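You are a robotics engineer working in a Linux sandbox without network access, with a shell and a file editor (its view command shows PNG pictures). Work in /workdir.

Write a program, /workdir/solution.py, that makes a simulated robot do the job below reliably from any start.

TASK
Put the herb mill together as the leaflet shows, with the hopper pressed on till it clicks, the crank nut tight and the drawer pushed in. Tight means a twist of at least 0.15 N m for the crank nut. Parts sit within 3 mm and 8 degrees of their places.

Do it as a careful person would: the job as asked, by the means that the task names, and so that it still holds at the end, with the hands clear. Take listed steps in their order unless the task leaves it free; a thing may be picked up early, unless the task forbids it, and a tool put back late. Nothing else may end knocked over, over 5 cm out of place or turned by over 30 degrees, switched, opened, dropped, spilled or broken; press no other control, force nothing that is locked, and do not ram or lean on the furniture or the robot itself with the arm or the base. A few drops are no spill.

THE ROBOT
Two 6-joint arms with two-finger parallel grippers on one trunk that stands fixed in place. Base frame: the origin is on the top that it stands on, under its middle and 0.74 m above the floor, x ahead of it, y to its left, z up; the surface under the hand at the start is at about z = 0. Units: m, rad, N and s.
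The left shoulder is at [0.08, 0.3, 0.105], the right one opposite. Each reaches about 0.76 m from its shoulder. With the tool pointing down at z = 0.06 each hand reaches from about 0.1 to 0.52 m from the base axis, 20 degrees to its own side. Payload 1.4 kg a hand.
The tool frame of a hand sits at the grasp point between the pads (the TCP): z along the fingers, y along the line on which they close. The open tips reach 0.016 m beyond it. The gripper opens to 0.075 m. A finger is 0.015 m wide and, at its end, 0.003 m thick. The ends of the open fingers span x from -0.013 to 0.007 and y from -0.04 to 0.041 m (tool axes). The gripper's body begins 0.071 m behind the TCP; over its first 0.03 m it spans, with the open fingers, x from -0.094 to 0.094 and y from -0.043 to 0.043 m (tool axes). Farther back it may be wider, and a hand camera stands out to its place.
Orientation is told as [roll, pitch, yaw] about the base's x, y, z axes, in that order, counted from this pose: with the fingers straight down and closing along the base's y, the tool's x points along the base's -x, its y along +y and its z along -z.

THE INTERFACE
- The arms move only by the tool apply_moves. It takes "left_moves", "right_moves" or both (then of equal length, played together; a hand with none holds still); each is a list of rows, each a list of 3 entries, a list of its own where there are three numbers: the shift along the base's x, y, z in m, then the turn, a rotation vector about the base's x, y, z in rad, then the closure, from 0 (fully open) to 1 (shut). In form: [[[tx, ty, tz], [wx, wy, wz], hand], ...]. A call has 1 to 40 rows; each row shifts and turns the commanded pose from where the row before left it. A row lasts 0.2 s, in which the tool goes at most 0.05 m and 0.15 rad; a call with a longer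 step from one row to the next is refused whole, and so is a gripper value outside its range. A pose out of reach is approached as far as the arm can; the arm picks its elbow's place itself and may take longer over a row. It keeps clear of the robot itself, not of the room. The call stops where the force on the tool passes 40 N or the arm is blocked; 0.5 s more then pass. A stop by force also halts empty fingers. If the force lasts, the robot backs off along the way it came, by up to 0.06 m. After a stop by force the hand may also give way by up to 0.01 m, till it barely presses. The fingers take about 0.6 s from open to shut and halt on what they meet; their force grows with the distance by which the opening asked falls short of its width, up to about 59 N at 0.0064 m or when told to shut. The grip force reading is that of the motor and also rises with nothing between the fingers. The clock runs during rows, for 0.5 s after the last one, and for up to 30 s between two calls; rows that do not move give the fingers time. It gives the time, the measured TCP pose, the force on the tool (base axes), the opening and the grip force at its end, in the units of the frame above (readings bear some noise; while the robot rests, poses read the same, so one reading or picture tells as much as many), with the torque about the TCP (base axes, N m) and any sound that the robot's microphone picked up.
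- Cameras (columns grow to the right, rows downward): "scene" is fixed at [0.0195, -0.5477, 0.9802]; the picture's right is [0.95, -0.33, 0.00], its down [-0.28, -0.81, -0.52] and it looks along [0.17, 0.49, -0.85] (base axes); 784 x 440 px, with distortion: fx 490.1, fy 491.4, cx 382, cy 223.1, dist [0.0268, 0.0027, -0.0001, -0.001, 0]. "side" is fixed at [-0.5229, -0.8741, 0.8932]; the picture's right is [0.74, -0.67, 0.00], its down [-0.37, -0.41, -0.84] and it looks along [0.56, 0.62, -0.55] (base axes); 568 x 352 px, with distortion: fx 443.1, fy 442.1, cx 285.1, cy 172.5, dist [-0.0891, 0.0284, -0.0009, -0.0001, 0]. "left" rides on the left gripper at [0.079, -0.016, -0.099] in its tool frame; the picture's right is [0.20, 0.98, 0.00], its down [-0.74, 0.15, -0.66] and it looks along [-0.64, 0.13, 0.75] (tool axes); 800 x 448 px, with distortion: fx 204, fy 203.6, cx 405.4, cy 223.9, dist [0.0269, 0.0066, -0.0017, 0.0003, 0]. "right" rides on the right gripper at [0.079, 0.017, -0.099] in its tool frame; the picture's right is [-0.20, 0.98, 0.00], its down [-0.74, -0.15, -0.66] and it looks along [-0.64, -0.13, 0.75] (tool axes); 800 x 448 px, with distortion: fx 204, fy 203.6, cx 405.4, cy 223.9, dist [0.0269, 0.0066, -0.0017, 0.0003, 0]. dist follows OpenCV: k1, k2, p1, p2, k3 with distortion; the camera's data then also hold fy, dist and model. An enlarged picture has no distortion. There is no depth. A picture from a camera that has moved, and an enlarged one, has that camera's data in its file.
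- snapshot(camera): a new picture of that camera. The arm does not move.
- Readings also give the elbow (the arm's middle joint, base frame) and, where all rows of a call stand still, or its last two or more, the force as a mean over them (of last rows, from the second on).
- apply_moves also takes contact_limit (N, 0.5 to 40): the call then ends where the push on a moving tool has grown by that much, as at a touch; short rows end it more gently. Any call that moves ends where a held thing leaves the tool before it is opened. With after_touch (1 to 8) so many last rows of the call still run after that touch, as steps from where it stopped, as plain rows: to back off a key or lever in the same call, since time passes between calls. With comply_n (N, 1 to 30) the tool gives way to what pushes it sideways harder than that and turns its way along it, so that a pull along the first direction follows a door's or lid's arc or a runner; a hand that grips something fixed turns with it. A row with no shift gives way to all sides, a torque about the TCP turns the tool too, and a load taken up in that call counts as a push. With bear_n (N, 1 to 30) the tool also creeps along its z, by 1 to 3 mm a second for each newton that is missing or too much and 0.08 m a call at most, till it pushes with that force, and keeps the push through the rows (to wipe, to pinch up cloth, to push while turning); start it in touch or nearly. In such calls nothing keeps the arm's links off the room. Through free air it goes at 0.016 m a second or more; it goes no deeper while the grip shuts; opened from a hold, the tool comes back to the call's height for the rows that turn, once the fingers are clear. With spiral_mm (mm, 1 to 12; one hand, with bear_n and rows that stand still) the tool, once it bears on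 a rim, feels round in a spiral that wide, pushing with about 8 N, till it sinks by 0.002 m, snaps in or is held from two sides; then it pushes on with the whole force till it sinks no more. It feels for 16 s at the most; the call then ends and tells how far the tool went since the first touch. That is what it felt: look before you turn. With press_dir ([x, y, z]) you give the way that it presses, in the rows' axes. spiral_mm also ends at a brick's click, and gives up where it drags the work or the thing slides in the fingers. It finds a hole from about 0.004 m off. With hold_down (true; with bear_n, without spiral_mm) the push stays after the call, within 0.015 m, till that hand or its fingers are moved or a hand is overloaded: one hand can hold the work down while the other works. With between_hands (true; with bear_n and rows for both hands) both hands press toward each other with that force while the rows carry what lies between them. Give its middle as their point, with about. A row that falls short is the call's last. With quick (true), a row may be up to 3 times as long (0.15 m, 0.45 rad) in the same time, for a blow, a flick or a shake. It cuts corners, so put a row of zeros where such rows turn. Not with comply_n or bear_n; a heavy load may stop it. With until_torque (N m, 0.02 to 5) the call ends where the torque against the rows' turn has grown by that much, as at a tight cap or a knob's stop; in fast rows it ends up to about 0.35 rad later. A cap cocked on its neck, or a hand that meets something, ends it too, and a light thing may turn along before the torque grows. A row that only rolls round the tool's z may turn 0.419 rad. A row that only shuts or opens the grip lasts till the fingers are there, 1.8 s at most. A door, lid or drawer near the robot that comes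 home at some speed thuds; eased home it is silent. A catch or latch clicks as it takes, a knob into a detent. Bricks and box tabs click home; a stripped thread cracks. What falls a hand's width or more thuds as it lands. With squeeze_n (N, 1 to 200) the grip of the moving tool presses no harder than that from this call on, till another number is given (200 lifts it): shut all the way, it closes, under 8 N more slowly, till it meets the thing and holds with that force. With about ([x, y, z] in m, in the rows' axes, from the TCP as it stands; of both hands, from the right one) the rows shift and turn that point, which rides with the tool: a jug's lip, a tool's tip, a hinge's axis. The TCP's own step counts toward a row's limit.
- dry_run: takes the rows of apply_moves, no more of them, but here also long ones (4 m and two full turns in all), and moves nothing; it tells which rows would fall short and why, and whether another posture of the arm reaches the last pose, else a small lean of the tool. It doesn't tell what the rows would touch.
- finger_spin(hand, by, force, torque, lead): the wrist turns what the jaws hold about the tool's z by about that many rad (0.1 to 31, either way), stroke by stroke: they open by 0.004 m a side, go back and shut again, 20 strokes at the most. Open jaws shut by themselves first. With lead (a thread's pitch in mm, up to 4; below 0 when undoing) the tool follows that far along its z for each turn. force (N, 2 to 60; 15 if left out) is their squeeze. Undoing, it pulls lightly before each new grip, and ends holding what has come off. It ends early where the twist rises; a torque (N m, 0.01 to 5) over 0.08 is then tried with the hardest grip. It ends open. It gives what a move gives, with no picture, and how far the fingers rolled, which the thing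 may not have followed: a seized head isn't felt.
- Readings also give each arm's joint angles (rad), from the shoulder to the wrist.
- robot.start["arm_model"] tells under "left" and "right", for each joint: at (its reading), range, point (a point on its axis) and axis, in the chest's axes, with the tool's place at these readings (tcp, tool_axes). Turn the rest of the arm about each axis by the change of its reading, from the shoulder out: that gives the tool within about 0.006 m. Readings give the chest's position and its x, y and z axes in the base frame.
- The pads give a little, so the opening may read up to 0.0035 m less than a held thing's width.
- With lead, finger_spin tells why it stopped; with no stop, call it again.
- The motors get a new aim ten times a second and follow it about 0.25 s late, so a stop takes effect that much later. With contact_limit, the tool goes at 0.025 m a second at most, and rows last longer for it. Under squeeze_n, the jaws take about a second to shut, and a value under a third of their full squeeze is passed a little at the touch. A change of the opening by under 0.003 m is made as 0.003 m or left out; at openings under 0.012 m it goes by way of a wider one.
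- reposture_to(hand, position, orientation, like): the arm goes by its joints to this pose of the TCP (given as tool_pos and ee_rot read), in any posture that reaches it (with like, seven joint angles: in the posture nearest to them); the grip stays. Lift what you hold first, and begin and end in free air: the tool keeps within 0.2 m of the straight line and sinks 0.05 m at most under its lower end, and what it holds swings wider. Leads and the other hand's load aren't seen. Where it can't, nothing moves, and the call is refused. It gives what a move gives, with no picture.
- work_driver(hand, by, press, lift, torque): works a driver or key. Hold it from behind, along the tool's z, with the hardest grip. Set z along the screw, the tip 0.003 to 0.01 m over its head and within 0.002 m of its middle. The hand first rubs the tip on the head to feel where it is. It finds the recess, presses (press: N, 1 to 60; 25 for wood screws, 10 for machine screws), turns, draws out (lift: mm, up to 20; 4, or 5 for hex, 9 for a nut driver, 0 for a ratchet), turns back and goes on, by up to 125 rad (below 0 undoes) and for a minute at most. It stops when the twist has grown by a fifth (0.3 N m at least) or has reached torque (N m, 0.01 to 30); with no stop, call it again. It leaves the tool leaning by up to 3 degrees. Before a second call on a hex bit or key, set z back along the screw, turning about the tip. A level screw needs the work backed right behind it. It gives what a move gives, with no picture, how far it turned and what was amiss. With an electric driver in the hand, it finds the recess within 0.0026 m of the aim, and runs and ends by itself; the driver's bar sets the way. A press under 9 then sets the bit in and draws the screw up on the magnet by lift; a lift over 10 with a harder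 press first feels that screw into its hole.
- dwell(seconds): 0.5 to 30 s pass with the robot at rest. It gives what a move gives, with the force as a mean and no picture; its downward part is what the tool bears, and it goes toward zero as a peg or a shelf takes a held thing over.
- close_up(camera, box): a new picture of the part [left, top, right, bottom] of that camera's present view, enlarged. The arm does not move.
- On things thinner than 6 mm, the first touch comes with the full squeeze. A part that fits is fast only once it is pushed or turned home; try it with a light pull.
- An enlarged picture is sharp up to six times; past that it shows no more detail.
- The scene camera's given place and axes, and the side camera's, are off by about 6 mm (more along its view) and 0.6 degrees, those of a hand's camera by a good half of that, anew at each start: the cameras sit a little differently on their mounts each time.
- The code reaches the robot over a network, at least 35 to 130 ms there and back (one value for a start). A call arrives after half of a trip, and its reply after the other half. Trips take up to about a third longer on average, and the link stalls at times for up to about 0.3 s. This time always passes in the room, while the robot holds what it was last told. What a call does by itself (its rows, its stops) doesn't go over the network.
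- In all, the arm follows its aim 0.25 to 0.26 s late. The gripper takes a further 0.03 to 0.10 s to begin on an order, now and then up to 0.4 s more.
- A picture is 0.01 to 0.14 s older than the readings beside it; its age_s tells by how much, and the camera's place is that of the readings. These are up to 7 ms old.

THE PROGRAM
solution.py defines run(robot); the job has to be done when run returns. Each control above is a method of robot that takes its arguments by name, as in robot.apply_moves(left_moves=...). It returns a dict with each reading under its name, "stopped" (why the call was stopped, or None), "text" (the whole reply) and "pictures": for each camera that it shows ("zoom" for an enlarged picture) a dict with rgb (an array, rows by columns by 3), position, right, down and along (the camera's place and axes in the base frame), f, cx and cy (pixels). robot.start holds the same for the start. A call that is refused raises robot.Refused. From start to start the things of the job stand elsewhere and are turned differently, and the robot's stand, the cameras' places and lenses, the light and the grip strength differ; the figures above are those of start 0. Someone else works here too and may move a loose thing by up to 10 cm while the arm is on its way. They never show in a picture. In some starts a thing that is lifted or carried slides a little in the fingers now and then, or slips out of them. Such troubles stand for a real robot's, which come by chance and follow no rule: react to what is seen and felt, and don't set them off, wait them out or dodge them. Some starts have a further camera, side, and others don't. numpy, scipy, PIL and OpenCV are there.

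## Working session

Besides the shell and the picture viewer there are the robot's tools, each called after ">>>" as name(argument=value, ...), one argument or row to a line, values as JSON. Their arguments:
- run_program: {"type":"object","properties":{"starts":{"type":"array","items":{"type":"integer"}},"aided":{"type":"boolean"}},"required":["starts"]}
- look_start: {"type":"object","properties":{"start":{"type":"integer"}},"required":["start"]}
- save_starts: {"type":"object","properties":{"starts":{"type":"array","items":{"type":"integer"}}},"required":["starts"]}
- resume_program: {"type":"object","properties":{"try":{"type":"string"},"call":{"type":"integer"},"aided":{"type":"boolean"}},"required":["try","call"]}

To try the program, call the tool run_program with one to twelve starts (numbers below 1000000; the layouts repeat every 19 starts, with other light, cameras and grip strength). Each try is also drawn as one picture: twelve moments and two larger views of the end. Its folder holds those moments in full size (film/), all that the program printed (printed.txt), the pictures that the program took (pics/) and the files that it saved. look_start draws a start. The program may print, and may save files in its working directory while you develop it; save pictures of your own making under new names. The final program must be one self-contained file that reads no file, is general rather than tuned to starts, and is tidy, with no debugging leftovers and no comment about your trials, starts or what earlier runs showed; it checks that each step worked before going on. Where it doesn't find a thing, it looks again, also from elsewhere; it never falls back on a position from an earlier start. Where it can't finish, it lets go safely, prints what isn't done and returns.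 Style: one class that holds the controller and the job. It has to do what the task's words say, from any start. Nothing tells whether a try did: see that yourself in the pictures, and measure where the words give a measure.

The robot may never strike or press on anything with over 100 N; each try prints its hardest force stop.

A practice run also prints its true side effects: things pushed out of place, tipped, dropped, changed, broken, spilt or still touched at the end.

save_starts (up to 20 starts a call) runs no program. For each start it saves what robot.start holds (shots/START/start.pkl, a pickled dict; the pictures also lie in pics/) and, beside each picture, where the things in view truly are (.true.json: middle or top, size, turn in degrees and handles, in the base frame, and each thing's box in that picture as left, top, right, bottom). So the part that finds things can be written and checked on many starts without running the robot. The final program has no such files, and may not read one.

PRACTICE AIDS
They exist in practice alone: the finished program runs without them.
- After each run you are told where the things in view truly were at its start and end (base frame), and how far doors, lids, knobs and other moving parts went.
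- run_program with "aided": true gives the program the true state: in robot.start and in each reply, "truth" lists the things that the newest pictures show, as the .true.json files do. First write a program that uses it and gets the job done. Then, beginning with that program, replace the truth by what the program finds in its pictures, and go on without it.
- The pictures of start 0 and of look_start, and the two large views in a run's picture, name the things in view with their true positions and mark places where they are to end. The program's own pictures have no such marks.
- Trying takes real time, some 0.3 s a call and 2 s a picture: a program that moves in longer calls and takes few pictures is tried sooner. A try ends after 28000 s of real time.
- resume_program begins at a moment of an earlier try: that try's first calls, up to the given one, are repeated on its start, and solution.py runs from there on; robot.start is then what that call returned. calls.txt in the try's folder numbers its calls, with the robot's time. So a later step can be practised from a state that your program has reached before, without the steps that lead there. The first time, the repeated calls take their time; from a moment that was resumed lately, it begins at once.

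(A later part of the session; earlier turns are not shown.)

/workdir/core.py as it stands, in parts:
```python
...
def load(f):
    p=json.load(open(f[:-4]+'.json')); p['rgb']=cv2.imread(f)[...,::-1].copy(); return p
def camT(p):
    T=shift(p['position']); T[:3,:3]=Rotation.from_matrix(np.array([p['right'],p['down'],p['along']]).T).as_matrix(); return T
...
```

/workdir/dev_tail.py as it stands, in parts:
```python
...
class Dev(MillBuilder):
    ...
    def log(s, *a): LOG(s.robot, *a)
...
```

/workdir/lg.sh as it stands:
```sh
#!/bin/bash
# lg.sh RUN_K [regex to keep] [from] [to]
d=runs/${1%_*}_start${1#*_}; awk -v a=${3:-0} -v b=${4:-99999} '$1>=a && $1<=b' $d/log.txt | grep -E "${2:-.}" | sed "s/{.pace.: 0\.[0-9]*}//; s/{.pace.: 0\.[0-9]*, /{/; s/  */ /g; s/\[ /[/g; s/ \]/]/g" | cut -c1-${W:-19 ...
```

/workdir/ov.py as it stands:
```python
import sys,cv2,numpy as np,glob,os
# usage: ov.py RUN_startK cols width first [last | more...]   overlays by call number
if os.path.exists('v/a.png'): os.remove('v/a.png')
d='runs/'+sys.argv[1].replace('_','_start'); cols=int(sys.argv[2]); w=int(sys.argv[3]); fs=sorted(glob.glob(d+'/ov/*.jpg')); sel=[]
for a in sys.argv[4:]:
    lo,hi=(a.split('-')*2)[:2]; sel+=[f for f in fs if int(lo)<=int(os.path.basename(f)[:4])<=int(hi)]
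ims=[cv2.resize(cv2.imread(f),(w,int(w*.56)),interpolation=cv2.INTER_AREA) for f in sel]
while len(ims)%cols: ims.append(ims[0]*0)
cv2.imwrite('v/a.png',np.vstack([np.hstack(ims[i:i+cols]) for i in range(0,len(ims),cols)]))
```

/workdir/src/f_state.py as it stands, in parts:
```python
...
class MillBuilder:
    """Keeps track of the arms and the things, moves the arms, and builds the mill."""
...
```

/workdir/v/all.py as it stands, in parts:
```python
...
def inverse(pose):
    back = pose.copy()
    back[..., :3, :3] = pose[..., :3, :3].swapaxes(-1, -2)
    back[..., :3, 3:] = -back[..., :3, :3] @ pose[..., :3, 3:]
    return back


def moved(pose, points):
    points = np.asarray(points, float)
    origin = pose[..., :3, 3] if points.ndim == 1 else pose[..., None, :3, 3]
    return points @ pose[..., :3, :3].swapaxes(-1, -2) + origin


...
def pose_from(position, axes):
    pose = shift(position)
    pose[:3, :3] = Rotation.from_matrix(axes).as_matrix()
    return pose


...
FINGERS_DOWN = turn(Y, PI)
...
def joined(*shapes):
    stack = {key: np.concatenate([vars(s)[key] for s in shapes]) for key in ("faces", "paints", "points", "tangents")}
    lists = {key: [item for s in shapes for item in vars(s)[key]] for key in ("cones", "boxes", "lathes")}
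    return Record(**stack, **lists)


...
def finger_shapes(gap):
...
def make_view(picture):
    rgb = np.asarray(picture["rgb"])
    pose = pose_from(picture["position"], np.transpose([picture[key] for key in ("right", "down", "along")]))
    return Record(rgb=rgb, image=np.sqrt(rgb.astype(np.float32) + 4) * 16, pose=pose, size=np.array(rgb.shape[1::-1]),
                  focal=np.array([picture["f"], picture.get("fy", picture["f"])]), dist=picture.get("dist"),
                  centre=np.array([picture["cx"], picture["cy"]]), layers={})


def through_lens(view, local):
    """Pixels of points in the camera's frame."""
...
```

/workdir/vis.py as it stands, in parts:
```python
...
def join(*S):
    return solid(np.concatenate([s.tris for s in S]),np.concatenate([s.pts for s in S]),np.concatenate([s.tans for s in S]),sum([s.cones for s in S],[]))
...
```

```bash
cd /workdir && python3 ov.py 047_92 3 480 100 127 155 157 180 242; ls runs/047_start92/ov | tr '\n' ' ' | cut -c1-700
```

```text
0004.jpg 0008.jpg 0013.jpg 0015.jpg 0017.jpg 0019.jpg 0021.jpg 0023.jpg 0026.jpg 0028.jpg 0030.jpg 0032.jpg 0034.jpg 0036.jpg 0038.jpg 0040.jpg 0042.jpg 0044.jpg 0046.jpg 0048.jpg 0050.jpg 0052.jpg 0054.jpg 0056.jpg 0058.jpg 0059.jpg 0061.jpg 0063.jpg 0065.jpg 0067.jpg 0069.jpg 0071.jpg 0073.jpg 0075.jpg 0077.jpg 0081.jpg 0083.jpg 0085.jpg 0087.jpg 0089.jpg 0092.jpg 0094.jpg 0096.jpg 0098.jpg 0100.jpg 0101.jpg 0102.jpg 0104.jpg 0108.jpg 0110.jpg 0112.jpg 0114.jpg 0116.jpg 0119.jpg 0121.jpg 0123.jpg 0125.jpg 0127.jpg 0129.jpg 0131.jpg 0133.jpg 0136.jpg 0138.jpg 0140.jpg 0142.jpg 0144.jpg 0147.jpg 0149.jpg 0151.jpg 0153.jpg 0155.jpg 0156.jpg 0158.jpg 0160.jpg 0161.jpg 0165.jpg 0167.jpg 0170.jp
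```

View /workdir/v/a.png

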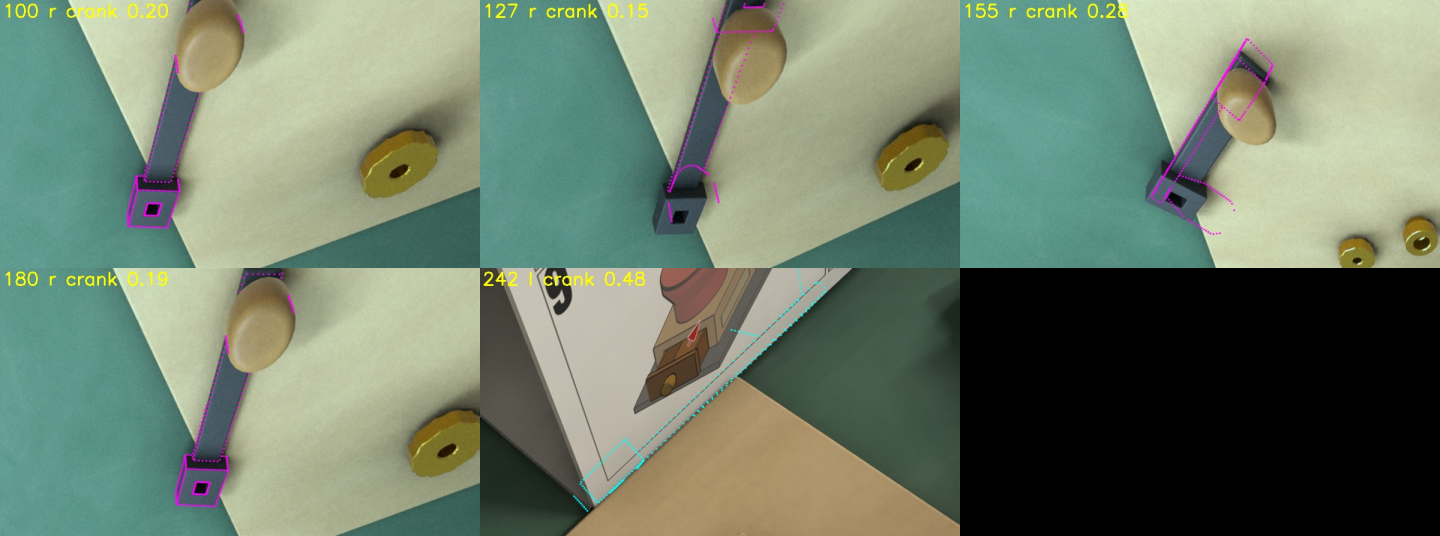

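```bash
cd /workdir && cat src/c_vision.py | sed -n 1,250p
```

```text
# ---------------------------------------------------------------- pictures

def make_view(picture):
    rgb = np.asarray(picture["rgb"])
    pose = pose_from(picture["position"], np.transpose([picture[key] for key in ("right", "down", "along")]))
    return Record(rgb=rgb, image=np.sqrt(rgb.astype(np.float32) + 4) * 16, pose=pose, size=np.array(rgb.shape[1::-1]),
                  focal=np.array([picture["f"], picture.get("fy", picture["f"])]), dist=picture.get("dist"),
                  centre=np.array([picture["cx"], picture["cy"]]), layers={})


def through_lens(view, local):
    """Pixels of points in the camera's frame."""
    depth = np.maximum(local[..., Z], 1e-3)
    x, y = local[..., X] / depth, local[..., Y] / depth
    if view.dist is not None:
        k1, k2, p1, p2, k3 = view.dist
        r2 = x * x + y * y
        capped = np.minimum(r2, 6)
        gain = 1 + capped * (k1 + capped * (k2 + capped * k3)) + 2 * (p1 * y + p2 * x)
        x, y = x * gain + p2 * r2, y * gain + p1 * r2
    return np.stack([x * view.focal[0] + view.centre[0], y * view.focal[1] + view.centre[1]], -1)


def pixels(view, points):
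    return through_lens(view, moved(inverse(view.pose), points))


def in_picture(view, uv, margin=3):
    return ((uv > margin) & (uv < view.size - 1 - margin)).all(-1)


def sample(image, uv):
    uv = np.clip(uv, -9, 9999).astype(np.float32)
    return cv2.remap(image, uv[..., 0], uv[..., 1], cv2.INTER_LINEAR, borderMode=cv2.BORDER_REPLICATE)


def blurred(view, sigma):
    if sigma not in view.layers:
        view.layers[sigma] = cv2.GaussianBlur(view.image, (0, 0), sigma)
    return view.layers[sigma]


def likeness(colours, paint):
    """How well colours fit a paint, from 0 to 1."""
    red, green, blue = np.moveaxis(2 * np.log(colours), -1, 0)
    redness, blueness, limits = red - green, red + blue - 2 * green, PAINTS[paint]
    within = np.minimum(np.minimum(redness - limits[..., 0], limits[..., 1] - redness),
                        np.minimum(blueness - limits[..., 2], limits[..., 3] - blueness))
    return np.clip(.5 + within / .08, 0, 1)


def evidence(view, level):
    """Where edges of eight directions and each paint lie near, at 2 ** level pixels to the cell."""
    if ("cells", level) not in view.layers:
        if level == 1:
            image = cv2.resize(blurred(view, .7), None, fx=.5, fy=.5, interpolation=cv2.INTER_AREA)
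            gx, gy = (cv2.Sobel(image, -1, *order) / 4 for order in ((1, 0), (0, 1)))
            xx, yy, xy = (gx * gx).sum(2), (gy * gy).sum(2), (gx * gy).sum(2)
            strength = np.clip((np.sqrt(np.hypot(xx - yy, 2 * xy)) - 4) / 14, 0, 1)
            doubled = np.arctan2(2 * xy, xx - yy)
            cells = [strength * np.clip(np.cos(doubled - i * np.float32(PI / 4)) * 2.5 - 1.3, 0, 1) for i in range(8)]
            cells += [likeness(image, paint) for paint in range(len(PAINTS))]
        else:
            evidence(view, level - 1)
            cells = [np.ascontiguousarray(cv2.dilate(cell, np.ones((2, 2)), anchor=(0, 0))[::2, ::2])
                     for cell in view.layers["cells", level - 1]]
        view.layers["cells", level] = cells
    if ("near", level) not in view.layers:
        view.layers["near", level] = np.array([
            (cv2.blur(cv2.dilate(cell, np.ones((3, 3))), (3, 3)) * 2 + cv2.GaussianBlur(cell, (3, 3), 0)) / 2.6
            for cell in view.layers["cells", level]])
    return view.layers["near", level]


def cast(eye, targets, faces):
    """For the ray through each target, the first face it meets and how near: 1 at the target, 0 for none."""
    a, b, c = (faces - eye).astype(np.float32).swapaxes(0, 1)
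    planes = np.cross(b, c), np.cross(c, a), np.cross(a, b)
    volume = (planes[0] * a).sum(1, keepdims=True)
    volume[np.abs(volume) < 1e-13] = np.inf
    u, v, w = ((targets - eye).astype(np.float32) @ (plane / volume).T for plane in planes)
    nearness = (u + v + w) * (np.minimum(np.minimum(u, v), w) >= 0)
    first = nearness.argmax(1)
    return first, nearness[np.arange(len(first)), first]


def outline(shape, eye):
    """Points and tangents of the shape's edges and of its outline as seen from the eye."""
    points, tangents = [shape.points], [shape.tangents]
    for pose, (r0, z0, r1, z1, count) in shape.cones:
        x, y, z = moved(inverse(pose), eye)
        cosine = (r0 + (r1 - r0) * (z - z0) / (z1 - z0)) / (np.hypot(x, y) + 1e-9)
        for side in (1, -1) if abs(cosine) < .98 else ():
            angle = np.arctan2(y, x) + side * np.arccos(cosine)
            a, b = moved(pose, [(r * np.cos(angle), r * np.sin(angle), h) for r, h in ((r0, z0), (r1, z1))])
            points.append(a + np.outer((np.arange(count) + .5) / count, b - a))
            tangents.append(np.tile(unit(b - a), (count, 1)))
    return np.concatenate(points), np.concatenate(tangents)


def visible_marks(view, shape, pose, cover, most):
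    """The shape's edge points that the view should show past the cover, with the paints on their two sides."""
    eye = moved(inverse(pose), view.pose[:3, 3])
    points, tangents = outline(shape, eye)
    local = moved(inverse(view.pose) @ pose, points)
    keep = in_picture(view, through_lens(view, local)) & (local[:, Z] > .02)
    keep = np.flatnonzero(keep & (np.abs((unit(points - eye) * tangents).sum(1)) < .95))
    count, keep = len(keep), keep[thinned(len(keep), 2 * most)]
    if not count:
        return None
    points, tangents = points[keep], tangents[keep]
    away = norm(points - eye, axis=1)
    faces = np.concatenate([shape.faces, moved(inverse(pose), cover.reshape(-1, 3)).reshape(-1, 3, 3)])
    clear = cast(eye, points, faces)[1] * (1 - .0012 / away) < 1
    if clear.sum() < 12:
        return None
    points, tangents, away = points[clear], tangents[clear], away[clear]
    scale = view.focal[0] / np.median(local[keep, Z])
    aside = max(.0007, 2 / scale)
    across = unit(np.cross(tangents, points - eye)) * aside
    sides = []
    for side in (-1, 1):
        face, nearness = cast(eye, points + side * across, shape.faces)
        sides.append(np.where(nearness > .8, shape.paints[face], ANY))
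    return Record(points=points, tangents=tangents, sides=np.array(sides), scale=scale, aside=aside * scale,
                  count=count * clear.mean())


def projected_marks(view, marks, pose):
    """The marks' pixels and normals, and how far they move along these for a twist of the pose."""
    points = moved(pose, marks.points)
    uv, *stepped = pixels(view, points + np.vstack([np.zeros(3), np.eye(3) * 1e-6])[:, None])
    slopes = (np.stack(stepped, -1) - uv[..., None]) / 1e-6
    along = unit(np.einsum("nij,nj->ni", slopes, marks.tangents @ pose[:3, :3].T))
    normals = along[:, ::-1] * [1, -1]
    pull = np.einsum("ni,nij->nj", normals, slopes)
    return uv, normals, np.c_[pull, np.cross(points - pose[:3, 3], pull)]


def find_edges(view, marks, uv, normals, reach):
    """The offset along each normal to the likeliest edge within about reach pixels, and its quality."""
    step = max(.5, reach / 6)
    offsets = np.arange(-20, 21) * step
    image = blurred(view, .7 if step < 1 else 1.2 if step < 2.5 else 2.5)
    line = uv[:, None] + offsets[:, None] * normals[:, None]
    along = normals[:, None, ::-1] * [-1, 1] * np.clip(1.5 * step, 1.5, 4)
    profile = sum(sample(image, line + k * along) for k in (-1, 0, 1)) / 3
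    span = 2 if step < .8 else 1
    contrast = norm(np.roll(profile, -span, 1) - np.roll(profile, span, 1), axis=2)
    quality = contrast ** 2 / (contrast ** 2 + 81) * (.8 + .2 * contrast / (contrast[:, 3:-3].max(1, keepdims=True) + 1e-6))
    quality *= (contrast >= np.roll(contrast, 1, 1)) & (contrast > np.roll(contrast, -1, 1))
    aside = int(np.clip(round(marks.aside / step), 2, 8))
    for side, paints in zip((-1, 1), marks.sides):
        quality *= .35 + .65 * np.roll(likeness(profile, paints[:, None]), -side * aside, 1)
    best = (quality * np.exp(-.5 * (offsets / reach) ** 2))[:, 5:-5].argmax(1) + 5
    rows = np.arange(len(best))
    a, b, c = (contrast[rows, best + k] for k in (-1, 0, 1))
    fraction = np.clip(.5 * (a - c) / np.minimum(a - 2 * b + c, -1e-6), -.5, .5)
    return offsets[best] + step * fraction, quality[rows, best] * in_picture(view, uv)


def rough_poses(view, marks, pose, covariance, rng):
    """The few best poses of a coarse-to-fine random search within the covariance, and their blur in pixels."""
    _, normals, slopes = projected_marks(view, marks, pose)
    root = np.linalg.cholesky(covariance)
    _, widths, axes = np.linalg.svd(slopes @ root / np.sqrt(len(slopes)), full_matrices=False)
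    if widths[0] < 2:
        return [pose], 2 * widths[0]
    top = next(level for level in range(1, 7) if np.prod(np.maximum(1, 3 * widths / 2 ** level)) < 2500 or level == 6)
    few = thinned(len(normals), 70)
    direction = np.round(np.arctan2(normals[few, 1], normals[few, 0]) / PI * 8).astype(int) % 8
    channels = np.vstack([direction, 8 + marks.sides[:, few]])
    to_twist = (root @ axes.T * (widths > .5)).T

    def rate(guesses, level):
        cells = evidence(view, level)
        uv = through_lens(view, moved(inverse(view.pose) @ nudged(pose, guesses @ to_twist), marks.points[few]))
        column, row = (np.clip((uv[..., k] + .5) / 2 ** level, 0, cells.shape[2 - k] - 1).astype(int) for k in (0, 1))
        edge, left, right = (cells[channel, row, column] for channel in channels)
        return ((.2 + edge) * (.3 + left) * (.3 + right)).mean(-1) / 2 - .003 * (guesses ** 2).sum(-1)

    def distinct(guesses, rating, apart, count):
        chosen = []
        for _ in range(count):
            chosen.append(guesses[rating.argmax()])
            rating = np.where(norm((guesses - chosen[-1]) * widths, axis=1) < apart, -np.inf, rating)
            if rating.max() < rate(chosen[0][None], level)[0] * .7:
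                break
        return np.array(chosen)

    level = top
    guesses = rng.normal(size=(int(np.clip(3 * np.prod(np.maximum(1, 3 * widths / 2 ** top)), 200, 4000)), 6))
    guesses *= np.clip(widths / 2 ** top, .3, 1.2) * (widths > .5)
    guesses[0] = 0
    seeds = distinct(guesses, rate(guesses, top), 1.5 * 2 ** top, 10)
    for level in np.repeat(range(top, 0, -1), 2):
        steps = rng.normal(size=(len(seeds), 50, 6)) * np.minimum(.5, .45 * 2 ** level / (widths + 1e-9)) * (widths > .5)
        steps[:, 0] = 0
        rating = rate(seeds[:, None] + steps, level)
        seeds, rating = seeds + steps[np.arange(len(seeds)), rating.argmax(1)], rating.max(1)
    return nudged(pose, distinct(seeds, rating, 4, 3) @ to_twist), 5


def refine(view, marks, pose, prior, covariance, reaches):
    """Draws the marks onto the picture's edges, held by the prior pose and its covariance."""
    stiffness = np.linalg.inv(covariance)
    for reach in reaches:
        uv, normals, slopes = projected_marks(view, marks, pose)
        errors, quality = find_edges(view, marks, uv, normals, reach)
        weights = quality / (reach ** 2 + (1.5 * errors) ** 2) * min(1, 150 / len(errors))
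        information = slopes.T @ (slopes * weights[:, None])
        pull = slopes.T @ (weights * errors) + stiffness @ twist_between(pose, prior)
        pose = nudged(pose, np.linalg.solve(information + stiffness, pull))
    twist = twist_between(prior, pose)
    return Record(pose=pose, information=information, marks=marks, surprise=twist @ stiffness @ twist,
                  score=np.mean(quality * np.exp(-.5 * (errors / reaches[-1]) ** 2)))


def match(view, shape, pose, covariance, cover, rng):
    """The best fit of a shape near a pose, or None where the view doesn't show it.

    The fit's covariance is the given one, widened by what the model's own errors allow.
    """
    marks = visible_marks(view, shape, pose, cover, 160)
    if marks is None:
        return None
    points = moved(pose, marks.points)
    middle = points.mean(0)
    ray, vague = middle - view.pose[:3, 3], .00012 + .2 / marks.scale
    share = vague / np.sqrt(points.var(0).sum())
    carry = lever(pose[:3, 3] - middle)
    covariance = covariance + carry @ block_diag(np.eye(3) * vague ** 2 + np.outer(ray, ray) * share ** 2,
                                                 np.eye(3) * share ** 2) @ carry.T
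    fine = max(1, .00022 * marks.scale)
    starts, blur = rough_poses(view, marks, pose, covariance, rng)
    reaches = np.geomspace(max(blur, 2 * fine), 1.3 * fine, 4)
    fit = max((refine(view, marks, start, pose, covariance, reaches) for start in starts), key=merit)
    marks = visible_marks(view, shape, fit.pose, cover, 260)
    if marks is None:
        return None
    fit = refine(view, marks, fit.pose, pose, covariance, fine * np.array([2.5, 1.8, 1.3, 1, 1]))
    fit.covariance = covariance
    return fit


def merit(fit):
    return -1 if fit is None else fit.score - .003 * fit.surprise
```

```bash
cd /workdir && cat src/d_search.py; grep -n "GREY\b" src/b_shapes.py | head -3; grep -n "BENCH\|SURROUNDINGS" src/b_shapes.py
```

```text
# ---------------------------------------------------------------- searching the bench

CELL, LAYER = .004, .008
AREA = np.meshgrid(np.arange(-68, 92) * CELL, np.arange(-136, 136) * CELL, indexing="ij")


def bench_guess(views):
    """Where the two boards lie, from their colour against the table's."""
    outer = np.array([(x, y) for x in (-1, -.5, 0, .5, 1) for y in (-1, -.5, 0, .5, 1) if 1 in (abs(x), abs(y))])
    probes = [np.vstack([outer * (BOARD_HALF + margin) + [0, side * BOARD_OFFSET] for side in (1, -1)])
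              for margin in (-.02, .02)]
    x, y, yaw = every(np.arange(.28, .42, .01), np.arange(-.25, .4, .01), [-.05, 0, .05])
    poses = shift(x, y, 0) @ turn(Z, yaw)
    rating = np.zeros(len(poses))
    for view in views:
        board, green = (likeness(blurred(view, 1.2), paint) for paint in (BOARD, GREEN))
        for points, sign in zip(probes, (1, -1)):
            uv = pixels(view, moved(poses, np.c_[points, np.zeros(len(points))]))
            rating += sign * (sample(board - green, uv) * in_picture(view, uv)).sum(1)
    return poses[rating.argmax()]


def blot(view, faces):
    """Marks where faces hide the bench in a view."""
    hidden = np.zeros(view.hidden.shape, np.uint8)
    for face in moved(inverse(view.pose), faces):
        ahead = [a + (b - a) * np.clip((.01 - a[Z]) / (b[Z] - a[Z] + 1e-9), 0, 1) if a[Z] < .01 else a
                 for a in face for b in face if b[Z] >= .01]
        if ahead:
            cv2.fillConvexPoly(hidden, cv2.convexHull(through_lens(view, np.array(ahead)).astype(np.int32)), 1)
    view.hidden = np.maximum(view.hidden, cv2.dilate(hidden, np.ones((7, 7))))


def colour_volume(views, bench, paints, height):
    """How like each paint the cells over the bench look in the views; for ANY, how rich in edges."""
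    points = np.stack(np.broadcast_arrays(*AREA, np.arange(0, height + LAYER, LAYER)[:, None, None]), -1)
    points[..., Z] += ground_height(points)
    sums = {paint: np.zeros(points.shape[:3], np.float32) for paint in paints}
    weights = np.full(points.shape[:3], .3, np.float32)
    for view in views:
        eye, image = view.pose[:3, 3], blurred(view, .7)
        edges = norm(cv2.morphologyEx(image, cv2.MORPH_GRADIENT, np.ones((3, 3))), axis=2)
        for rim in pixels(view, moved(bench, BOARD_RIMS)):
            cv2.polylines(edges, np.stack([rim[:-1], rim[1:]], 1)[in_picture(view, rim[1:])].astype(np.int32), False, 0, 7)
        maps = {paint: likeness(image, paint) for paint in paints} | {ANY: cv2.blur(np.clip(edges / 20 - .5, 0, 1), (3, 3))}
        for k, layer in enumerate(moved(bench, points)):
            uv, away = pixels(view, layer), norm(eye - layer, axis=-1)
            weight = np.float32((1 - sample(view.hidden, uv)) * in_picture(view, uv) * np.minimum(1, .0015 * view.focal[0] / away)
                                * np.clip(2 * (eye[Z] - layer[..., Z]) / away - .4, 0, 1))
            for paint in paints:
                sums[paint][k] += weight * sample(maps[paint], uv)
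            weights[k] += weight
    return {paint: (sums[paint] / weights) ** 1.5 for paint in paints}


def colour_probes(shape):
    """Points on the shape with their paints and a positive weight, and points round it with a negative one."""
    points, paints = surface_points(shape, 300)
    eyes = [(0, 0, 9), (7, 0, 9), (-7, 0, 9), (0, 7, 9), (0, -7, 9)]
    seen = sum(cast(np.array(eye), points, shape.faces)[1] < 1.00005 for eye in eyes)
    keep = np.flatnonzero(seen >= 2)
    keep = keep[thinned(len(keep), 36)]
    around = np.random.default_rng(0).uniform(points.min(0) - [.02, .02, 0], points.max(0) + [.02, .02, 0], (900, 3))
    gaps = cdist(around[:, :2], points[:, :2]).min(1)
    around = around[(gaps > .009) & (gaps < .018)][:36]
    nearest = keep[cdist(around, points[keep]).argmin(1)]
    weights = np.r_[np.full(len(keep), 1 / len(keep)), np.full(len(around), -.8 / len(around))]
    return np.vstack([points[keep], around]), np.r_[paints[keep], paints[nearest]], weights


def sweep(colours, shape):
    """For each cell of the bench, how well the shape fits the colours there at its best heading."""
    points, paints, weights = colour_probes(shape)
    rows, columns = AREA[0].shape
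    pad = int(norm(points[:, :2], axis=1).max() / CELL) + 2
    padded = {paint: np.pad(volume, ((0, 1), (pad, pad), (pad, pad))) for paint, volume in colours.items()}
    best = np.full((rows, columns), -1.)
    for pose in turn(Z, np.arange(24) * PI / 12):
        cells = np.round(moved(pose, points) / [CELL, CELL, LAYER]).astype(int) + [pad, pad, 0]
        best = np.maximum(best, sum(np.float32(weight) * padded[paint][k, i:i + rows, j:j + columns]
                                    for (i, j, k), paint, weight in zip(cells, paints, weights)))
    return best


def likely_places(views, bench, shapes, count):
    """The places on the bench where one of the shapes is likeliest to lie, best first."""
    height = max(shape.faces[..., Z].max() for shape in shapes)
    colours = colour_volume(views, bench, set(shapes[0].paints), height)
    rating, places = np.max([sweep(colours, shape) for shape in shapes], 0), []
    for _ in range(count):
        x, y = (axis.flat[rating.argmax()] for axis in AREA)
        places.append(moved(bench, [x, y, ground_height(np.array([x, y]))]))
        rating[np.hypot(AREA[0] - x, AREA[1] - y) < .03] = -np.inf
    return places


def looking_postures(rng):
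    """A stock of arm postures to take pictures from."""
    joints = rng.uniform([-2, -1, .7, -.2, -.6, -1.8], [2, 1.1, 2.4, 1.1, .6, 1.8], (60000, 6))
    joints[:, 3] = PI - joints[:, 1:4].sum(1)
    joints = joints[joint_room(joints) > .12]
    tools = arm_frames(joints)[-1]
    wrists = moved(turn(Z, -joints[:, 0]) @ tools, -WRIST_TO_TCP)
    return joints[(tools[:, Z, 3] > .05) & (tools[:, Z, 3] < .36) & (norm(tools[:, :2, 3], axis=1) > .17)
                  & (wrists[:, X] > .08)]


def in_sight(cameras, points):
    """Which points each pose of a hand camera has in its picture, and not behind its own hand."""
    x, y, z = np.moveaxis(moved(inverse(cameras), points), -1, 0)
    return (np.abs(x) < 1.5 * z) & (np.abs(y) < .95 * z) & ((y < -.2 * z) | (np.abs(x) > z))
5:ANY, GREEN, GREY, BOARD, WOOD, RED, BRASS = range(7)
133:        fingers.append(joined(loft(loops, GREY), *[wire(chain, .0015) for chain in chains]))
163:    return block([-.075, -.088, 0], [.075, .062, .012], GREY, step)
260:SURROUNDINGS = joined(block([.068, .188, 0], [.112, .232, .018], ANY),
277:BENCH = joined(board_shape(BOARD_OFFSET), board_shape(-BOARD_OFFSET), SURROUNDINGS)
278:BOARD_RIMS = BENCH.points.reshape(2, -1, 3)
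```

```bash
cd /workdir && sed -n 1,16p src/b_shapes.py; sed -n 256,285p src/b_shapes.py; ls runs/047_start92/pics | head -8; ls runs/047_start92/pics | wc -l; du -sh runs; df -h /workdir | tail -1
```

```text
# ---------------------------------------------------------------- shapes

# Paints, each a range of redness, log(r / g), and of blueness, log(r b / g / g).
ANY, GREEN, GREY, BOARD, WOOD, RED, BRASS = range(7)
PAINTS = np.array([[-99, 99, -99, 99], [-.9, -.13, -1.2, -.15], [-.13, .13, -.2, .2], [.08, .3, -.32, -.05],
                   [.24, .8, -.47, .05], [.4, 99, .15, 99], [-.13, 1.2, -99, -.48]], np.float32)


def solid(faces=(), paint=ANY, points=(), tangents=(), cones=(), boxes=(), lathes=()):
    """A shape: painted triangles, points along its edges, cones that give outlines, and bodies to keep off."""
    faces = np.reshape(faces, (-1, 3, 3))
    return Record(faces=faces, paints=np.broadcast_to(paint, len(faces)).astype(int),
                  points=np.reshape(points, (-1, 3)), tangents=np.reshape(tangents, (-1, 3)),
                  cones=list(cones), boxes=list(boxes), lathes=list(lathes))



BOARD_HALF, BOARD_OFFSET, BOARD_TOP = np.array([.165, .15]), .29, .008
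# The left board's holder, the leaflet, the walls and the tub, about the point between the boards.
SURROUNDINGS = joined(block([.068, .188, 0], [.112, .232, .018], ANY),
                      placed(shift(.169, 0, .001) @ turn(Y, .52), block([0, -.21, 0], [.2, .21, .3], ANY)),
                      block([.37, -1, 0], [1, 1, 1], ANY), block([-1, .57, 0], [1, 1, 1], ANY),
                      block([-.22, -.95, 0], [.15, -.64, .07], ANY))
# The camera's pole, the arms' feet, and the room that the robot keeps free round its shoulders.
STAND = joined(block([-.045, -.045, 0], [.045, .045, 1], ANY),
               *[placed(foot, block([-.04, -half, 0], [.04, half, top], ANY))
                 for foot in FEET.values() for half, top in ((.103, .008), (.04, .05))],
               solid(lathes=[(foot, np.array([(.06, 0), (.06, .14), (0, .17)])) for foot in FEET.values()]))


def board_shape(offset):
    x, y = BOARD_HALF
    rim = [(x, y, BOARD_TOP), (-x, y, BOARD_TOP), (-x, -y, BOARD_TOP), (x, -y, BOARD_TOP), (x, y, BOARD_TOP)]
    return placed(shift(0, offset, 0), joined(block([-x, -y, 0], [x, y, BOARD_TOP], BOARD), wire(rim, .006)))


BENCH = joined(board_shape(BOARD_OFFSET), board_shape(-BOARD_OFFSET), SURROUNDINGS)
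BOARD_RIMS = BENCH.points.reshape(2, -1, 3)


def ground_height(points):
    """The height of the bench under points that are given in its frame."""
    return BOARD_TOP * ((np.abs(points[..., X]) < BOARD_HALF[X])
                        & (np.abs(np.abs(points[..., Y]) - BOARD_OFFSET) < BOARD_HALF[Y]))

000_left.json
000_left.png
000_right.json
000_right.png
000_scene.json
000_scene.png
000_side.json
000_side.png
1176
13G	runs
/dev/vda        252G   14G   68G  17% /
```

```bash
cd /workdir && cat > t_wb.py <<'E'
from core import *
def chroma(rgb):
    r,g,b=np.moveaxis(np.log(rgb.astype(np.float32)+4),-1,0); return r-g,r+b-2*g,g
rows=[]
seen=set()
for d in sorted(glob.glob('runs/04[57]_start*'))+sorted(glob.glob('shots/*')):
    out=[d.split('/')[-1][-8:]]
    for cam in ('left','right','scene'):
        f=d+'/pics/000_%s.png'%cam
        if not os.path.exists(f): continue
        p=load(f); rgb=cv2.blur(p['rgb'],(5,5)); a,b,g=chroma(rgb)
        green=(a<-.15)&(b<-.1)&(g>3.3)
        s='%s G %+.2f %+.2f %2.0f%%'%(cam[0],np.median(a[green]),np.median(b[green]),100*green.mean())
        row=[np.median(a[green]),np.median(b[green])]
        if cam!='scene':
            v=make_view(p); T=inverse(camT(p)); 
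            st=pickle.load(open('shots/0/start.pkl','rb'))
            # finger mask: bottom centre region
            h,w=a.shape; m=np.zeros((h,w),np.uint8)
            mount=inverse(MillBuilder.__dict__ and pose_from(st[cam+'_tool_pos'],Rotation.from_euler('xyz',st[cam+'_ee_rot']).as_matrix())@FINGERS_DOWN)@camT(st['pictures'][cam])
            for face in joined(*finger_shapes(.075)).faces:
                loc=moved(inverse(mount),face)
                if loc[:,2].min()>.02: cv2.fillConvexPoly(m,through_lens(v,loc).astype(np.int32),1)
            m=cv2.erode(m,np.ones((15,15)))>0
            s+=' F %+.2f %+.2f g%.1f'%(np.median(a[m]),np.median(b[m]),np.median(g[m])); row+=[np.median(a[m]),np.median(b[m])]
            rows.append(row)
        out.append(s)
    if 'start' in d: print(' | '.join(out))
R=np.array(rows); print(len(R),R.mean(0),R.std(0),R.min(0),R.max(0)); print(np.corrcoef(R.T)); print((R[:,:2]-R[:,2:]).std(0))
E
python3 t_wb.py
```

```text
_start57 | l G -0.27 -0.49 20% F +0.02 -0.03 g4.1 | r G -0.28 -0.47 24% F +0.01 -0.04 g4.1 | s G -0.30 -0.50 15%
_start61 | l G -0.29 -0.52 19% F +0.00 -0.05 g4.2 | r G -0.26 -0.48 23% F +0.03 -0.04 g4.2 | s G -0.26 -0.52 21%
_start62 | l G -0.28 -0.49 21% F +0.00 -0.04 g3.9 | r G -0.28 -0.48 29% F +0.02 -0.05 g3.9 | s G -0.29 -0.50 24%
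_start63 | l G -0.26 -0.53 21% F +0.03 -0.08 g4.1 | r G -0.23 -0.49 25% F +0.06 -0.05 g4.0 | s G -0.28 -0.52 20%
_start64 | l G -0.28 -0.53 21% F +0.02 -0.06 g4.0 | r G -0.27 -0.47 27% F +0.01 -0.04 g4.0 | s G -0.28 -0.51 13%
_start66 | l G -0.33 -0.48 16% F -0.06 -0.04 g4.0 | r G -0.32 -0.43 29% F -0.03 -0.03 g4.0 | s G -0.31 -0.47 28%
_start69 | l G -0.30 -0.46 30% F -0.02 -0.00 g4.0 | r G -0.34 -0.45 28% F -0.03 -0.01 g3.9 | s G -0.27 -0.46 20%
_start70 | l G -0.27 -0.49 17% F +0.00 -0.05 g4.2 | r G -0.29 -0.48 28% F +0.00 -0.04 g4.2 | s G -0.30 -0.49 21%
_start77 | l G -0.28 -0.47 16% F +0.02 -0.02 g4.2 | r G -0.24 -0.45 16% F +0.06 -0.01 g4.2 | s G -0.26 -0.47 28%
_start78 | l G -0.25 -0.46 18% F +0.03 -0.02 g4.1 | r G -0.31 -0.47 30% F -0.02 -0.06 g3.9 | s G -0.26 -0.48 14%
_start79 | l G -0.30 -0.52 20% F +0.00 -0.07 g3.9 | r G -0.29 -0.48 32% F +0.02 -0.07 g4.0 | s G -0.29 -0.49 14%
_start84 | l G -0.27 -0.43 20% F +0.02 +0.02 g4.2 | r G -0.35 -0.43 29% F -0.06 -0.00 g4.1 | s G -0.36 -0.45 15%
_start86 | l G -0.31 -0.48 17% F -0.02 -0.02 g4.0 | r G -0.32 -0.47 23% F -0.03 -0.02 g4.1 | s G -0.31 -0.49 19%
_start87 | l G -0.29 -0.51 18% F +0.00 -0.04 g4.0 | r G -0.32 -0.49 26% F -0.02 -0.06 g4.1 | s G -0.34 -0.51 28%
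_start90 | l G -0.17 -0.50 14% F +0.12 -0.03 g4.0 | r G -0.25 -0.48 27% F +0.04 -0.06 g4.1 | s G -0.25 -0.51 25%
_start91 | l G -0.29 -0.48 21% F -0.02 -0.04 g4.1 | r G -0.27 -0.46 30% F +0.02 -0.04 g4.0 | s G -0.31 -0.52 18%
_start92 | l G -0.30 -0.51 19% F +0.00 -0.04 g3.9 | r G -0.21 -0.18 75% F -0.20 -0.13 g4.1 | s G -0.41 -0.54 26%
_start93 | l G -0.26 -0.48 16% F +0.01 -0.05 g4.4 | r G -0.27 -0.48 30% F +0.02 -0.06 g4.2 | s G -0.26 -0.50 25%
74 [-0.2772 -0.4727  0.0073 -0.0344] [0.0325 0.0439 0.0401 0.0259] [-0.3662 -0.5345 -0.2041 -0.1349] [-0.1737 -0.1787  0.1178  0.0285]
[[ 1.      0.1507  0.5834 -0.068 ]
 [ 0.1507  1.     -0.5368  0.0578]
 [ 0.5834 -0.5368  1.      0.277 ]
 [-0.068   0.0578  0.277   1.    ]]
[0.0338 0.0497]
```

```bash
cd /workdir && W=170 ./lg.sh 047_92 'match.*base|fingers|REPLY|FREE|HELD|SETB' 243 430 | grep -v "px/mm.*QQ" | awk 'NR<12 || $1>364' | cut -c1-150 | head -50; grep -n "def distance_to" -A22 src/b_shapes.py; grep -n "def surface_points" -A10 src/b_shapes.py
```

```text
 243 560.7 fingers left 75.0 -> 75.1 N 0.0
 245 567.9 match left base score 0.43 sur 0 n 349 d [-0.5 0.5 0.3 -1.4 -0. 1.1] sd [2.4 2.3 1.9 5.5 6.9 7.5] px/mm 2.9
 247 569.5 match left base score 0.42 sur 1 n 330 d [0.4 -0.1 0.9 -2.9 -3.2 -0.5] sd [1.3 1.2 1.2 4. 4.6 4.6] px/mm 3.1
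 249 570.8 match left base score 0.42 sur 0 n 326 d [0. -0.2 0.1 -1.3 -0.8 -1.1] sd [0.9 0.9 0.8 3.4 3.6 4.] px/mm 3.2
 251 573.3 fingers left 0.0 -> 61.5 N 52.3
 254 583.0 fingers left 75.0 -> 74.8 N 0.1
 256 584.9 match left base score 0.43 sur 3 n 340 d [0.9 2. 0.6 3.2 0.7 148.] sd [8.6 8.5 2. 5.9 7.4 100.3] px/mm 2.4
 258 587.4 match left base score 0.39 sur 1 n 340 d [0.3 -0.9 0.6 0.1 0.5 -3.4] sd [2.3 2.3 2. 5.6 6.9 8.1] px/mm 2.9
 259 589.4 fingers left 65.0 -> 64.6 N 0.0
 267 600.6 fingers left 0.0 -> 46.6 N 52.8
 269 602.5 HELD ring True gap 46.6 ?
 365 687.3 HELD hopper True gap 2.7 ?
 367 693.3 HELD hopper True gap 2.4 ?
 369 695.8 match right base score 0.02 sur 0 n 234 d [0.9 -1. -0.8 -1.5 0.4 -2.2] sd [3.2 2.3 2.8 5. 7.7 6.4] px/mm 2.7
 369 695.8 match right base score 0.02 sur 1 n 228 d [3.6 -3.1 -0.2 -0.5 -3.1 -2.4] sd [4.4 3.8 4.1 7.1 9.2 8.2] px/mm 2.7
 370 695.8 match left base score 0.03 sur 6 n 179 d [-0.8 -5.4 0.8 -7.2 -1.3 -9.2] sd [2.6 2.4 2. 4.9 6.9 6.2] px/mm 3.6
 370 695.8 match left base score 0.04 sur 6 n 160 d [1. -9.1 0.6 -6. -1.7 -7.4] sd [4. 3.8 3.6 7. 8.6 8.] px/mm 3.6
 370 695.8 SETBACK fit hopper Setback("the base isn't where it was") ['fit', 'insert', 'bring']
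 370 695.8 FREE left hopper gap 2.4
 373 704.9 HELD hopper True gap 2.4 ?
 376 708.6 fingers left 12.4 -> 12.6 N 0.0
 382 721.9 FREE right None gap 75.1
 387 738.4 match left base score 0.01 sur 1 n 181 d [-1.4 -1.2 -0.3 -0.7 1. 4.9] sd [2.8 3.1 2.2 6.3 6.1 21.] px/mm 3.3
 387 738.4 match left base score 0.02 sur 0 n 182 d [1.8 -0.5 0.8 -1.3 -1. 0.1] sd [4.1 4.3 3.7 8.1 7.9 21.5] px/mm 3.3
 389 744.0 match left base score 0.03 sur 2 n 214 d [1.6 -3. -0.3 -2.3 -1.5 -4.3] sd [3. 2.8 1.7 4.9 7.4 20.9] px/mm 3.0
 389 744.0 match left base score 0.03 sur 1 n 215 d [1.5 -3. -0.6 -0.7 -0.5 -4.] sd [4.2 4.1 3.5 7. 8.9 21.5] px/mm 3.0
 404 782.7 fingers left 21.4 -> 21.8 N 0.2
 406 790.5 SETBACK fit hopper Setback("the hopper isn't where it was") ['fit', 'pick', 'reach_to']
 406 790.5 FREE left None gap 21.8
 407 792.4 fingers left 30.8 -> 30.6 N 0.1
 409 796.5 FREE right None gap 75.1
 412 802.6 match left base score 0.49 sur 1 n 241 d [1. 0.7 0.4 3.9 -3.2 5.9] sd [3.3 3. 2. 4.6 7.5 21.6] px/mm 2.0
 414 806.0 match left base score 0.52 sur 5 n 243 d [3.2 2.4 0.2 -2.9 -6. -6.2] sd [2.3 3.1 1.7 7.3 5.6 8.2] px/mm 1.9
 430 848.7 fingers left 21.4 -> 21.8 N 0.0
85:def distance_to(shape, points):
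86-    """The distance of points from the shape's surface; inside a box it is negative."""
87-    nearest, columns = np.full(len(points), np.inf), np.vstack([points.T, np.ones(len(points))])
88-    for pose, half in shape.boxes:
89-        beyond = np.abs(inverse(pose)[:3] @ columns) - half[:, None]
90-        nearest = np.minimum(nearest, norm(np.maximum(beyond, 0), axis=0) + np.minimum(beyond.max(0), 0))
91-    for pose, profile in shape.lathes:
92-        x, y, z = inverse(pose)[:3] @ columns
93-        r, z = np.sqrt(x * x + y * y) - profile[:-1, :1], z - profile[:-1, 1:]
94-        dr, dz = np.diff(profile, axis=0).T[..., None]
95-        along = np.clip((r * dr + z * dz) / (dr ** 2 + dz ** 2), 0, 1)
96-        nearest = np.minimum(nearest, np.sqrt(((r - along * dr) ** 2 + (z - along * dz) ** 2).min(0)))
97-    return nearest
98-
99-
100-def surface_points(shape, count):
101-    """Points spread over the shape by area, and their paints."""
102-    faces = shape.faces
103-    area = np.cumsum(norm(np.cross(faces[:, 1] - faces[:, 0], faces[:, 2] - faces[:, 0]), axis=1))
104-    chosen = np.searchsorted(area, (np.arange(count) + .5) / count * area[-1])
105-    weights = np.random.default_rng(0).dirichlet([1, 1, 1], count)
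106-    return (faces[chosen] * weights[..., None]).sum(1), shape.paints[chosen]
107-
100:def surface_points(shape, count):
101-    """Points spread over the shape by area, and their paints."""
102-    faces = shape.faces
103-    area = np.cumsum(norm(np.cross(faces[:, 1] - faces[:, 0], faces[:, 2] - faces[:, 0]), axis=1))
104-    chosen = np.searchsorted(area, (np.arange(count) + .5) / count * area[-1])
105-    weights = np.random.default_rng(0).dirichlet([1, 1, 1], count)
106-    return (faces[chosen] * weights[..., None]).sum(1), shape.paints[chosen]
107-
108-
109-def outposts(shape, count):
110-    """A few points that span the shape, each as far as can be from those before."""
```

```bash
cd /workdir && for k in 77 79 87 90 91 93; do echo == $k; grep SETB runs/047_start$k/log.txt | sed 's/Setback(.*) \[/[/' | cut -c1-170; done; W=200 ./lg.sh 047_79 'drive|fingers|SETB|STEP|NUT|FREE' 560 612 | cut -c1-120 | tail -42
```

```text
== 77
  80  184.7 SETBACK fit ring ['fit', 'insert', 'bring', 'travel', 'drive', 'drive']
 215  372.2 SETBACK fit hopper ['fit', 'insert', 'bring']
== 79
 468  581.7 SETBACK tighten_nut ['tighten_nut', 'screw_down', 'reach_to', 'travel']
 487  611.4 SETBACK tighten_nut ['tighten_nut', 'screw_down', 'reach_to', 'travel']
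== 87
 598  907.9 SETBACK fit drawer ['fit', 'pick', 'reach_to']
== 90
 408  543.6 SETBACK fit crank ['fit', 'pick', 'check_hold']
 545  711.9 SETBACK tighten_nut ['tighten_nut', 'screw_down']
 757 1247.2 SETBACK fit drawer ['fit', 'pick', 'reach_to']
== 91
 287  369.4 SETBACK fit lid ['fit', 'pick', 'reach_to']
== 93
  96  198.1 SETBACK fit ring ['fit', 'pick', 'line', 'drive', 'drive']
 571 799.5 drive left by [1.4 6.5 -1.6] to [391.4 225.9 169.7] err [-0.7 -2.7 0.8 -17.7 1.1 -2.5] dq [0.6 -2.2 2.6 -2.3 
 572 800.8 fingers left 43.9 -> 44.1 N 0.1
 573 805.0 drive left by [-1. -7.7 2.] to [389.7 218.9 171.7] err [-0.1 1.3 -0.2 5.2 -1.5 0.5] dq [0.7 -2.3 4.4 -2.5 -5.
 573 805.0 NUT 15 {'until_torque': 0.3} None h 3.2 None
 575 808.0 fingers left 0.0 -> 26.4 N 7.3
 576 814.8 drive left by [1.1 7.3 -2.7] to [391.5 226.1 169.3] err [0.2 -4.7 1.4 -23.7 2.1 -5.] dq [-1.9 2.6 -4.1 -1. 23
 577 816.1 fingers left 43.9 -> 43.9 N 0.1
 578 820.3 drive left by [-1.6 -6.5 2.4] to [389.8 219.2 171.3] err [0.2 1.9 -1. 8. -0.7 -1.] dq [1.6 -1.5 6.9 -5.4 -6.8
 578 820.3 NUT 15 {'until_torque': 0.3} None h 2.8 None
 580 822.7 fingers left 0.0 -> 26.4 N 8.9
 581 829.5 drive left by [0.6 6.4 -1.5] to [391.5 226.3 169.] err [-0.7 -4.2 0.4 -23.8 6.8 -3.6] dq [-0.4 2.5 -0.9 0.5 2
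 582 830.8 fingers left 43.9 -> 43.3 N 0.1
 583 835.0 drive left by [-0.7 -8.2 2.3] to [389.9 219.4 171.] err [-0.7 2.4 -0.3 3.3 -4.5 -3.5] dq [3.9 -10.8 15. -11.2
 583 835.0 NUT 15 {'until_torque': 0.3} None h 2.5 None
 585 836.2 drive left by [-0.1 -2.3 0.5] to [389.6 219.4 170.8] err [-0.3 1.3 -0.1 7.6 3.1 7.2] dq [-0.1 4.2 -4.6 8.5 -7
 586 838.4 fingers left 0.0 -> 26.0 N 9.2
 587 845.2 drive left by [1.8 6.3 -2.] to [391.2 226.3 168.8] err [-0.4 -2.8 1.1 -21.1 5.2 -12.] dq [2.9 5.5 -7.7 9.1 24
 588 846.5 fingers left 43.9 -> 44.1 N 0.0
 589 850.7 drive left by [-1.8 -6.1 0.9] to [389.6 219.4 170.8] err [-0.9 -0.2 -0.5 4.7 -6.8 -1.4] dq [-5. -8. 12.8 -8.8
 589 850.7 NUT 15 {'until_torque': 0.3} None h 2.3 None
 591 852.1 fingers left 0.0 -> 25.6 N 59.9
 592 860.5 drive left by [2.9 7.5 -2.2] to [391.4 226.4 168.4] err [0.2 -2.6 1.3 -14.7 5.4 -9.2] dq [0.6 7.8 -12.4 10.8 
 593 861.7 fingers left 43.9 -> 43.5 N 0.2
 594 865.9 drive left by [-2.6 -7.2 0.6] to [389.8 219.5 170.4] err [0.6 0.7 -0.2 3.1 -4.5 0.4] dq [0.2 -2. 4.3 -6. -4.3
 594 865.9 NUT 15 {'until_torque': 0.3} None h 1.9 None
 596 867.6 fingers left 0.0 -> 25.5 N 60.4
 597 875.2 drive left by [1.1 6. -1.8] to [391.6 226.2 168.2] err [0.1 -3.1 1.2 -18.4 -1.2 -5.7] dq [0.3 -0.1 -1.3 -1.5 
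 598 876.4 fingers left 43.9 -> 43.3 N 0.1
 599 880.6 drive left by [-1. -8. 1.4] to [389.9 219.3 170.2] err [-1.1 1.5 -0.6 4.1 -6.2 5.5] dq [-0.5 -9.4 14.7 -7.6 -
 599 880.6 NUT 15 {'until_torque': 0.3} None h 1.7 None
 601 882.0 fingers left 0.0 -> 25.5 N 60.0
 602 888.9 drive left by [2.9 6.7 -2.6] to [392.1 226.3 167.8] err [-0.1 -3.3 1.6 -17.4 7.9 -4.3] dq [-0.4 7.7 -13.1 10.
 603 890.0 fingers left 43.9 -> 44.3 N 0.2
 604 894.3 drive left by [-2.9 -7.8 0.5] to [390.4 219.3 169.8] err [-0.2 0.8 -1.1 4.3 -3.5 4.3] dq [-1. -3.2 9. -5.8 -6
 604 894.3 NUT 15 {'until_torque': 0.3} None h 1.3 None
 606 895.7 fingers left 0.0 -> 25.8 N 59.6
 607 903.0 drive left by [1.7 6.4 -1.2] to [392.1 226.3 167.6] err [-0. -3.2 0.6 -15. 6.1 -12.7] dq [-0.9 8.5 -10.5 9.8 
 608 904.2 fingers left 43.9 -> 43.7 N 0.1
 609 908.4 drive left by [-3.1 -9.3 1.2] to [390.5 219.3 169.6] err [0.8 0.5 0.1 2. -3.1 -1.6] dq [0.9 -0.3 0.9 -4.2 -2.
 609 908.4 NUT 15 {'until_torque': 0.3} None h 1.1 None
 611 910.3 fingers left 0.0 -> 25.3 N 60.2
 612 918.0 drive left by [1.1 6.9 -2.5] to [392.3 226.3 167.3] err [-0.7 -3. 1.9 -18.2 7.4 -8.3] dq [0.9 6.3 -12.5 13.3 
```

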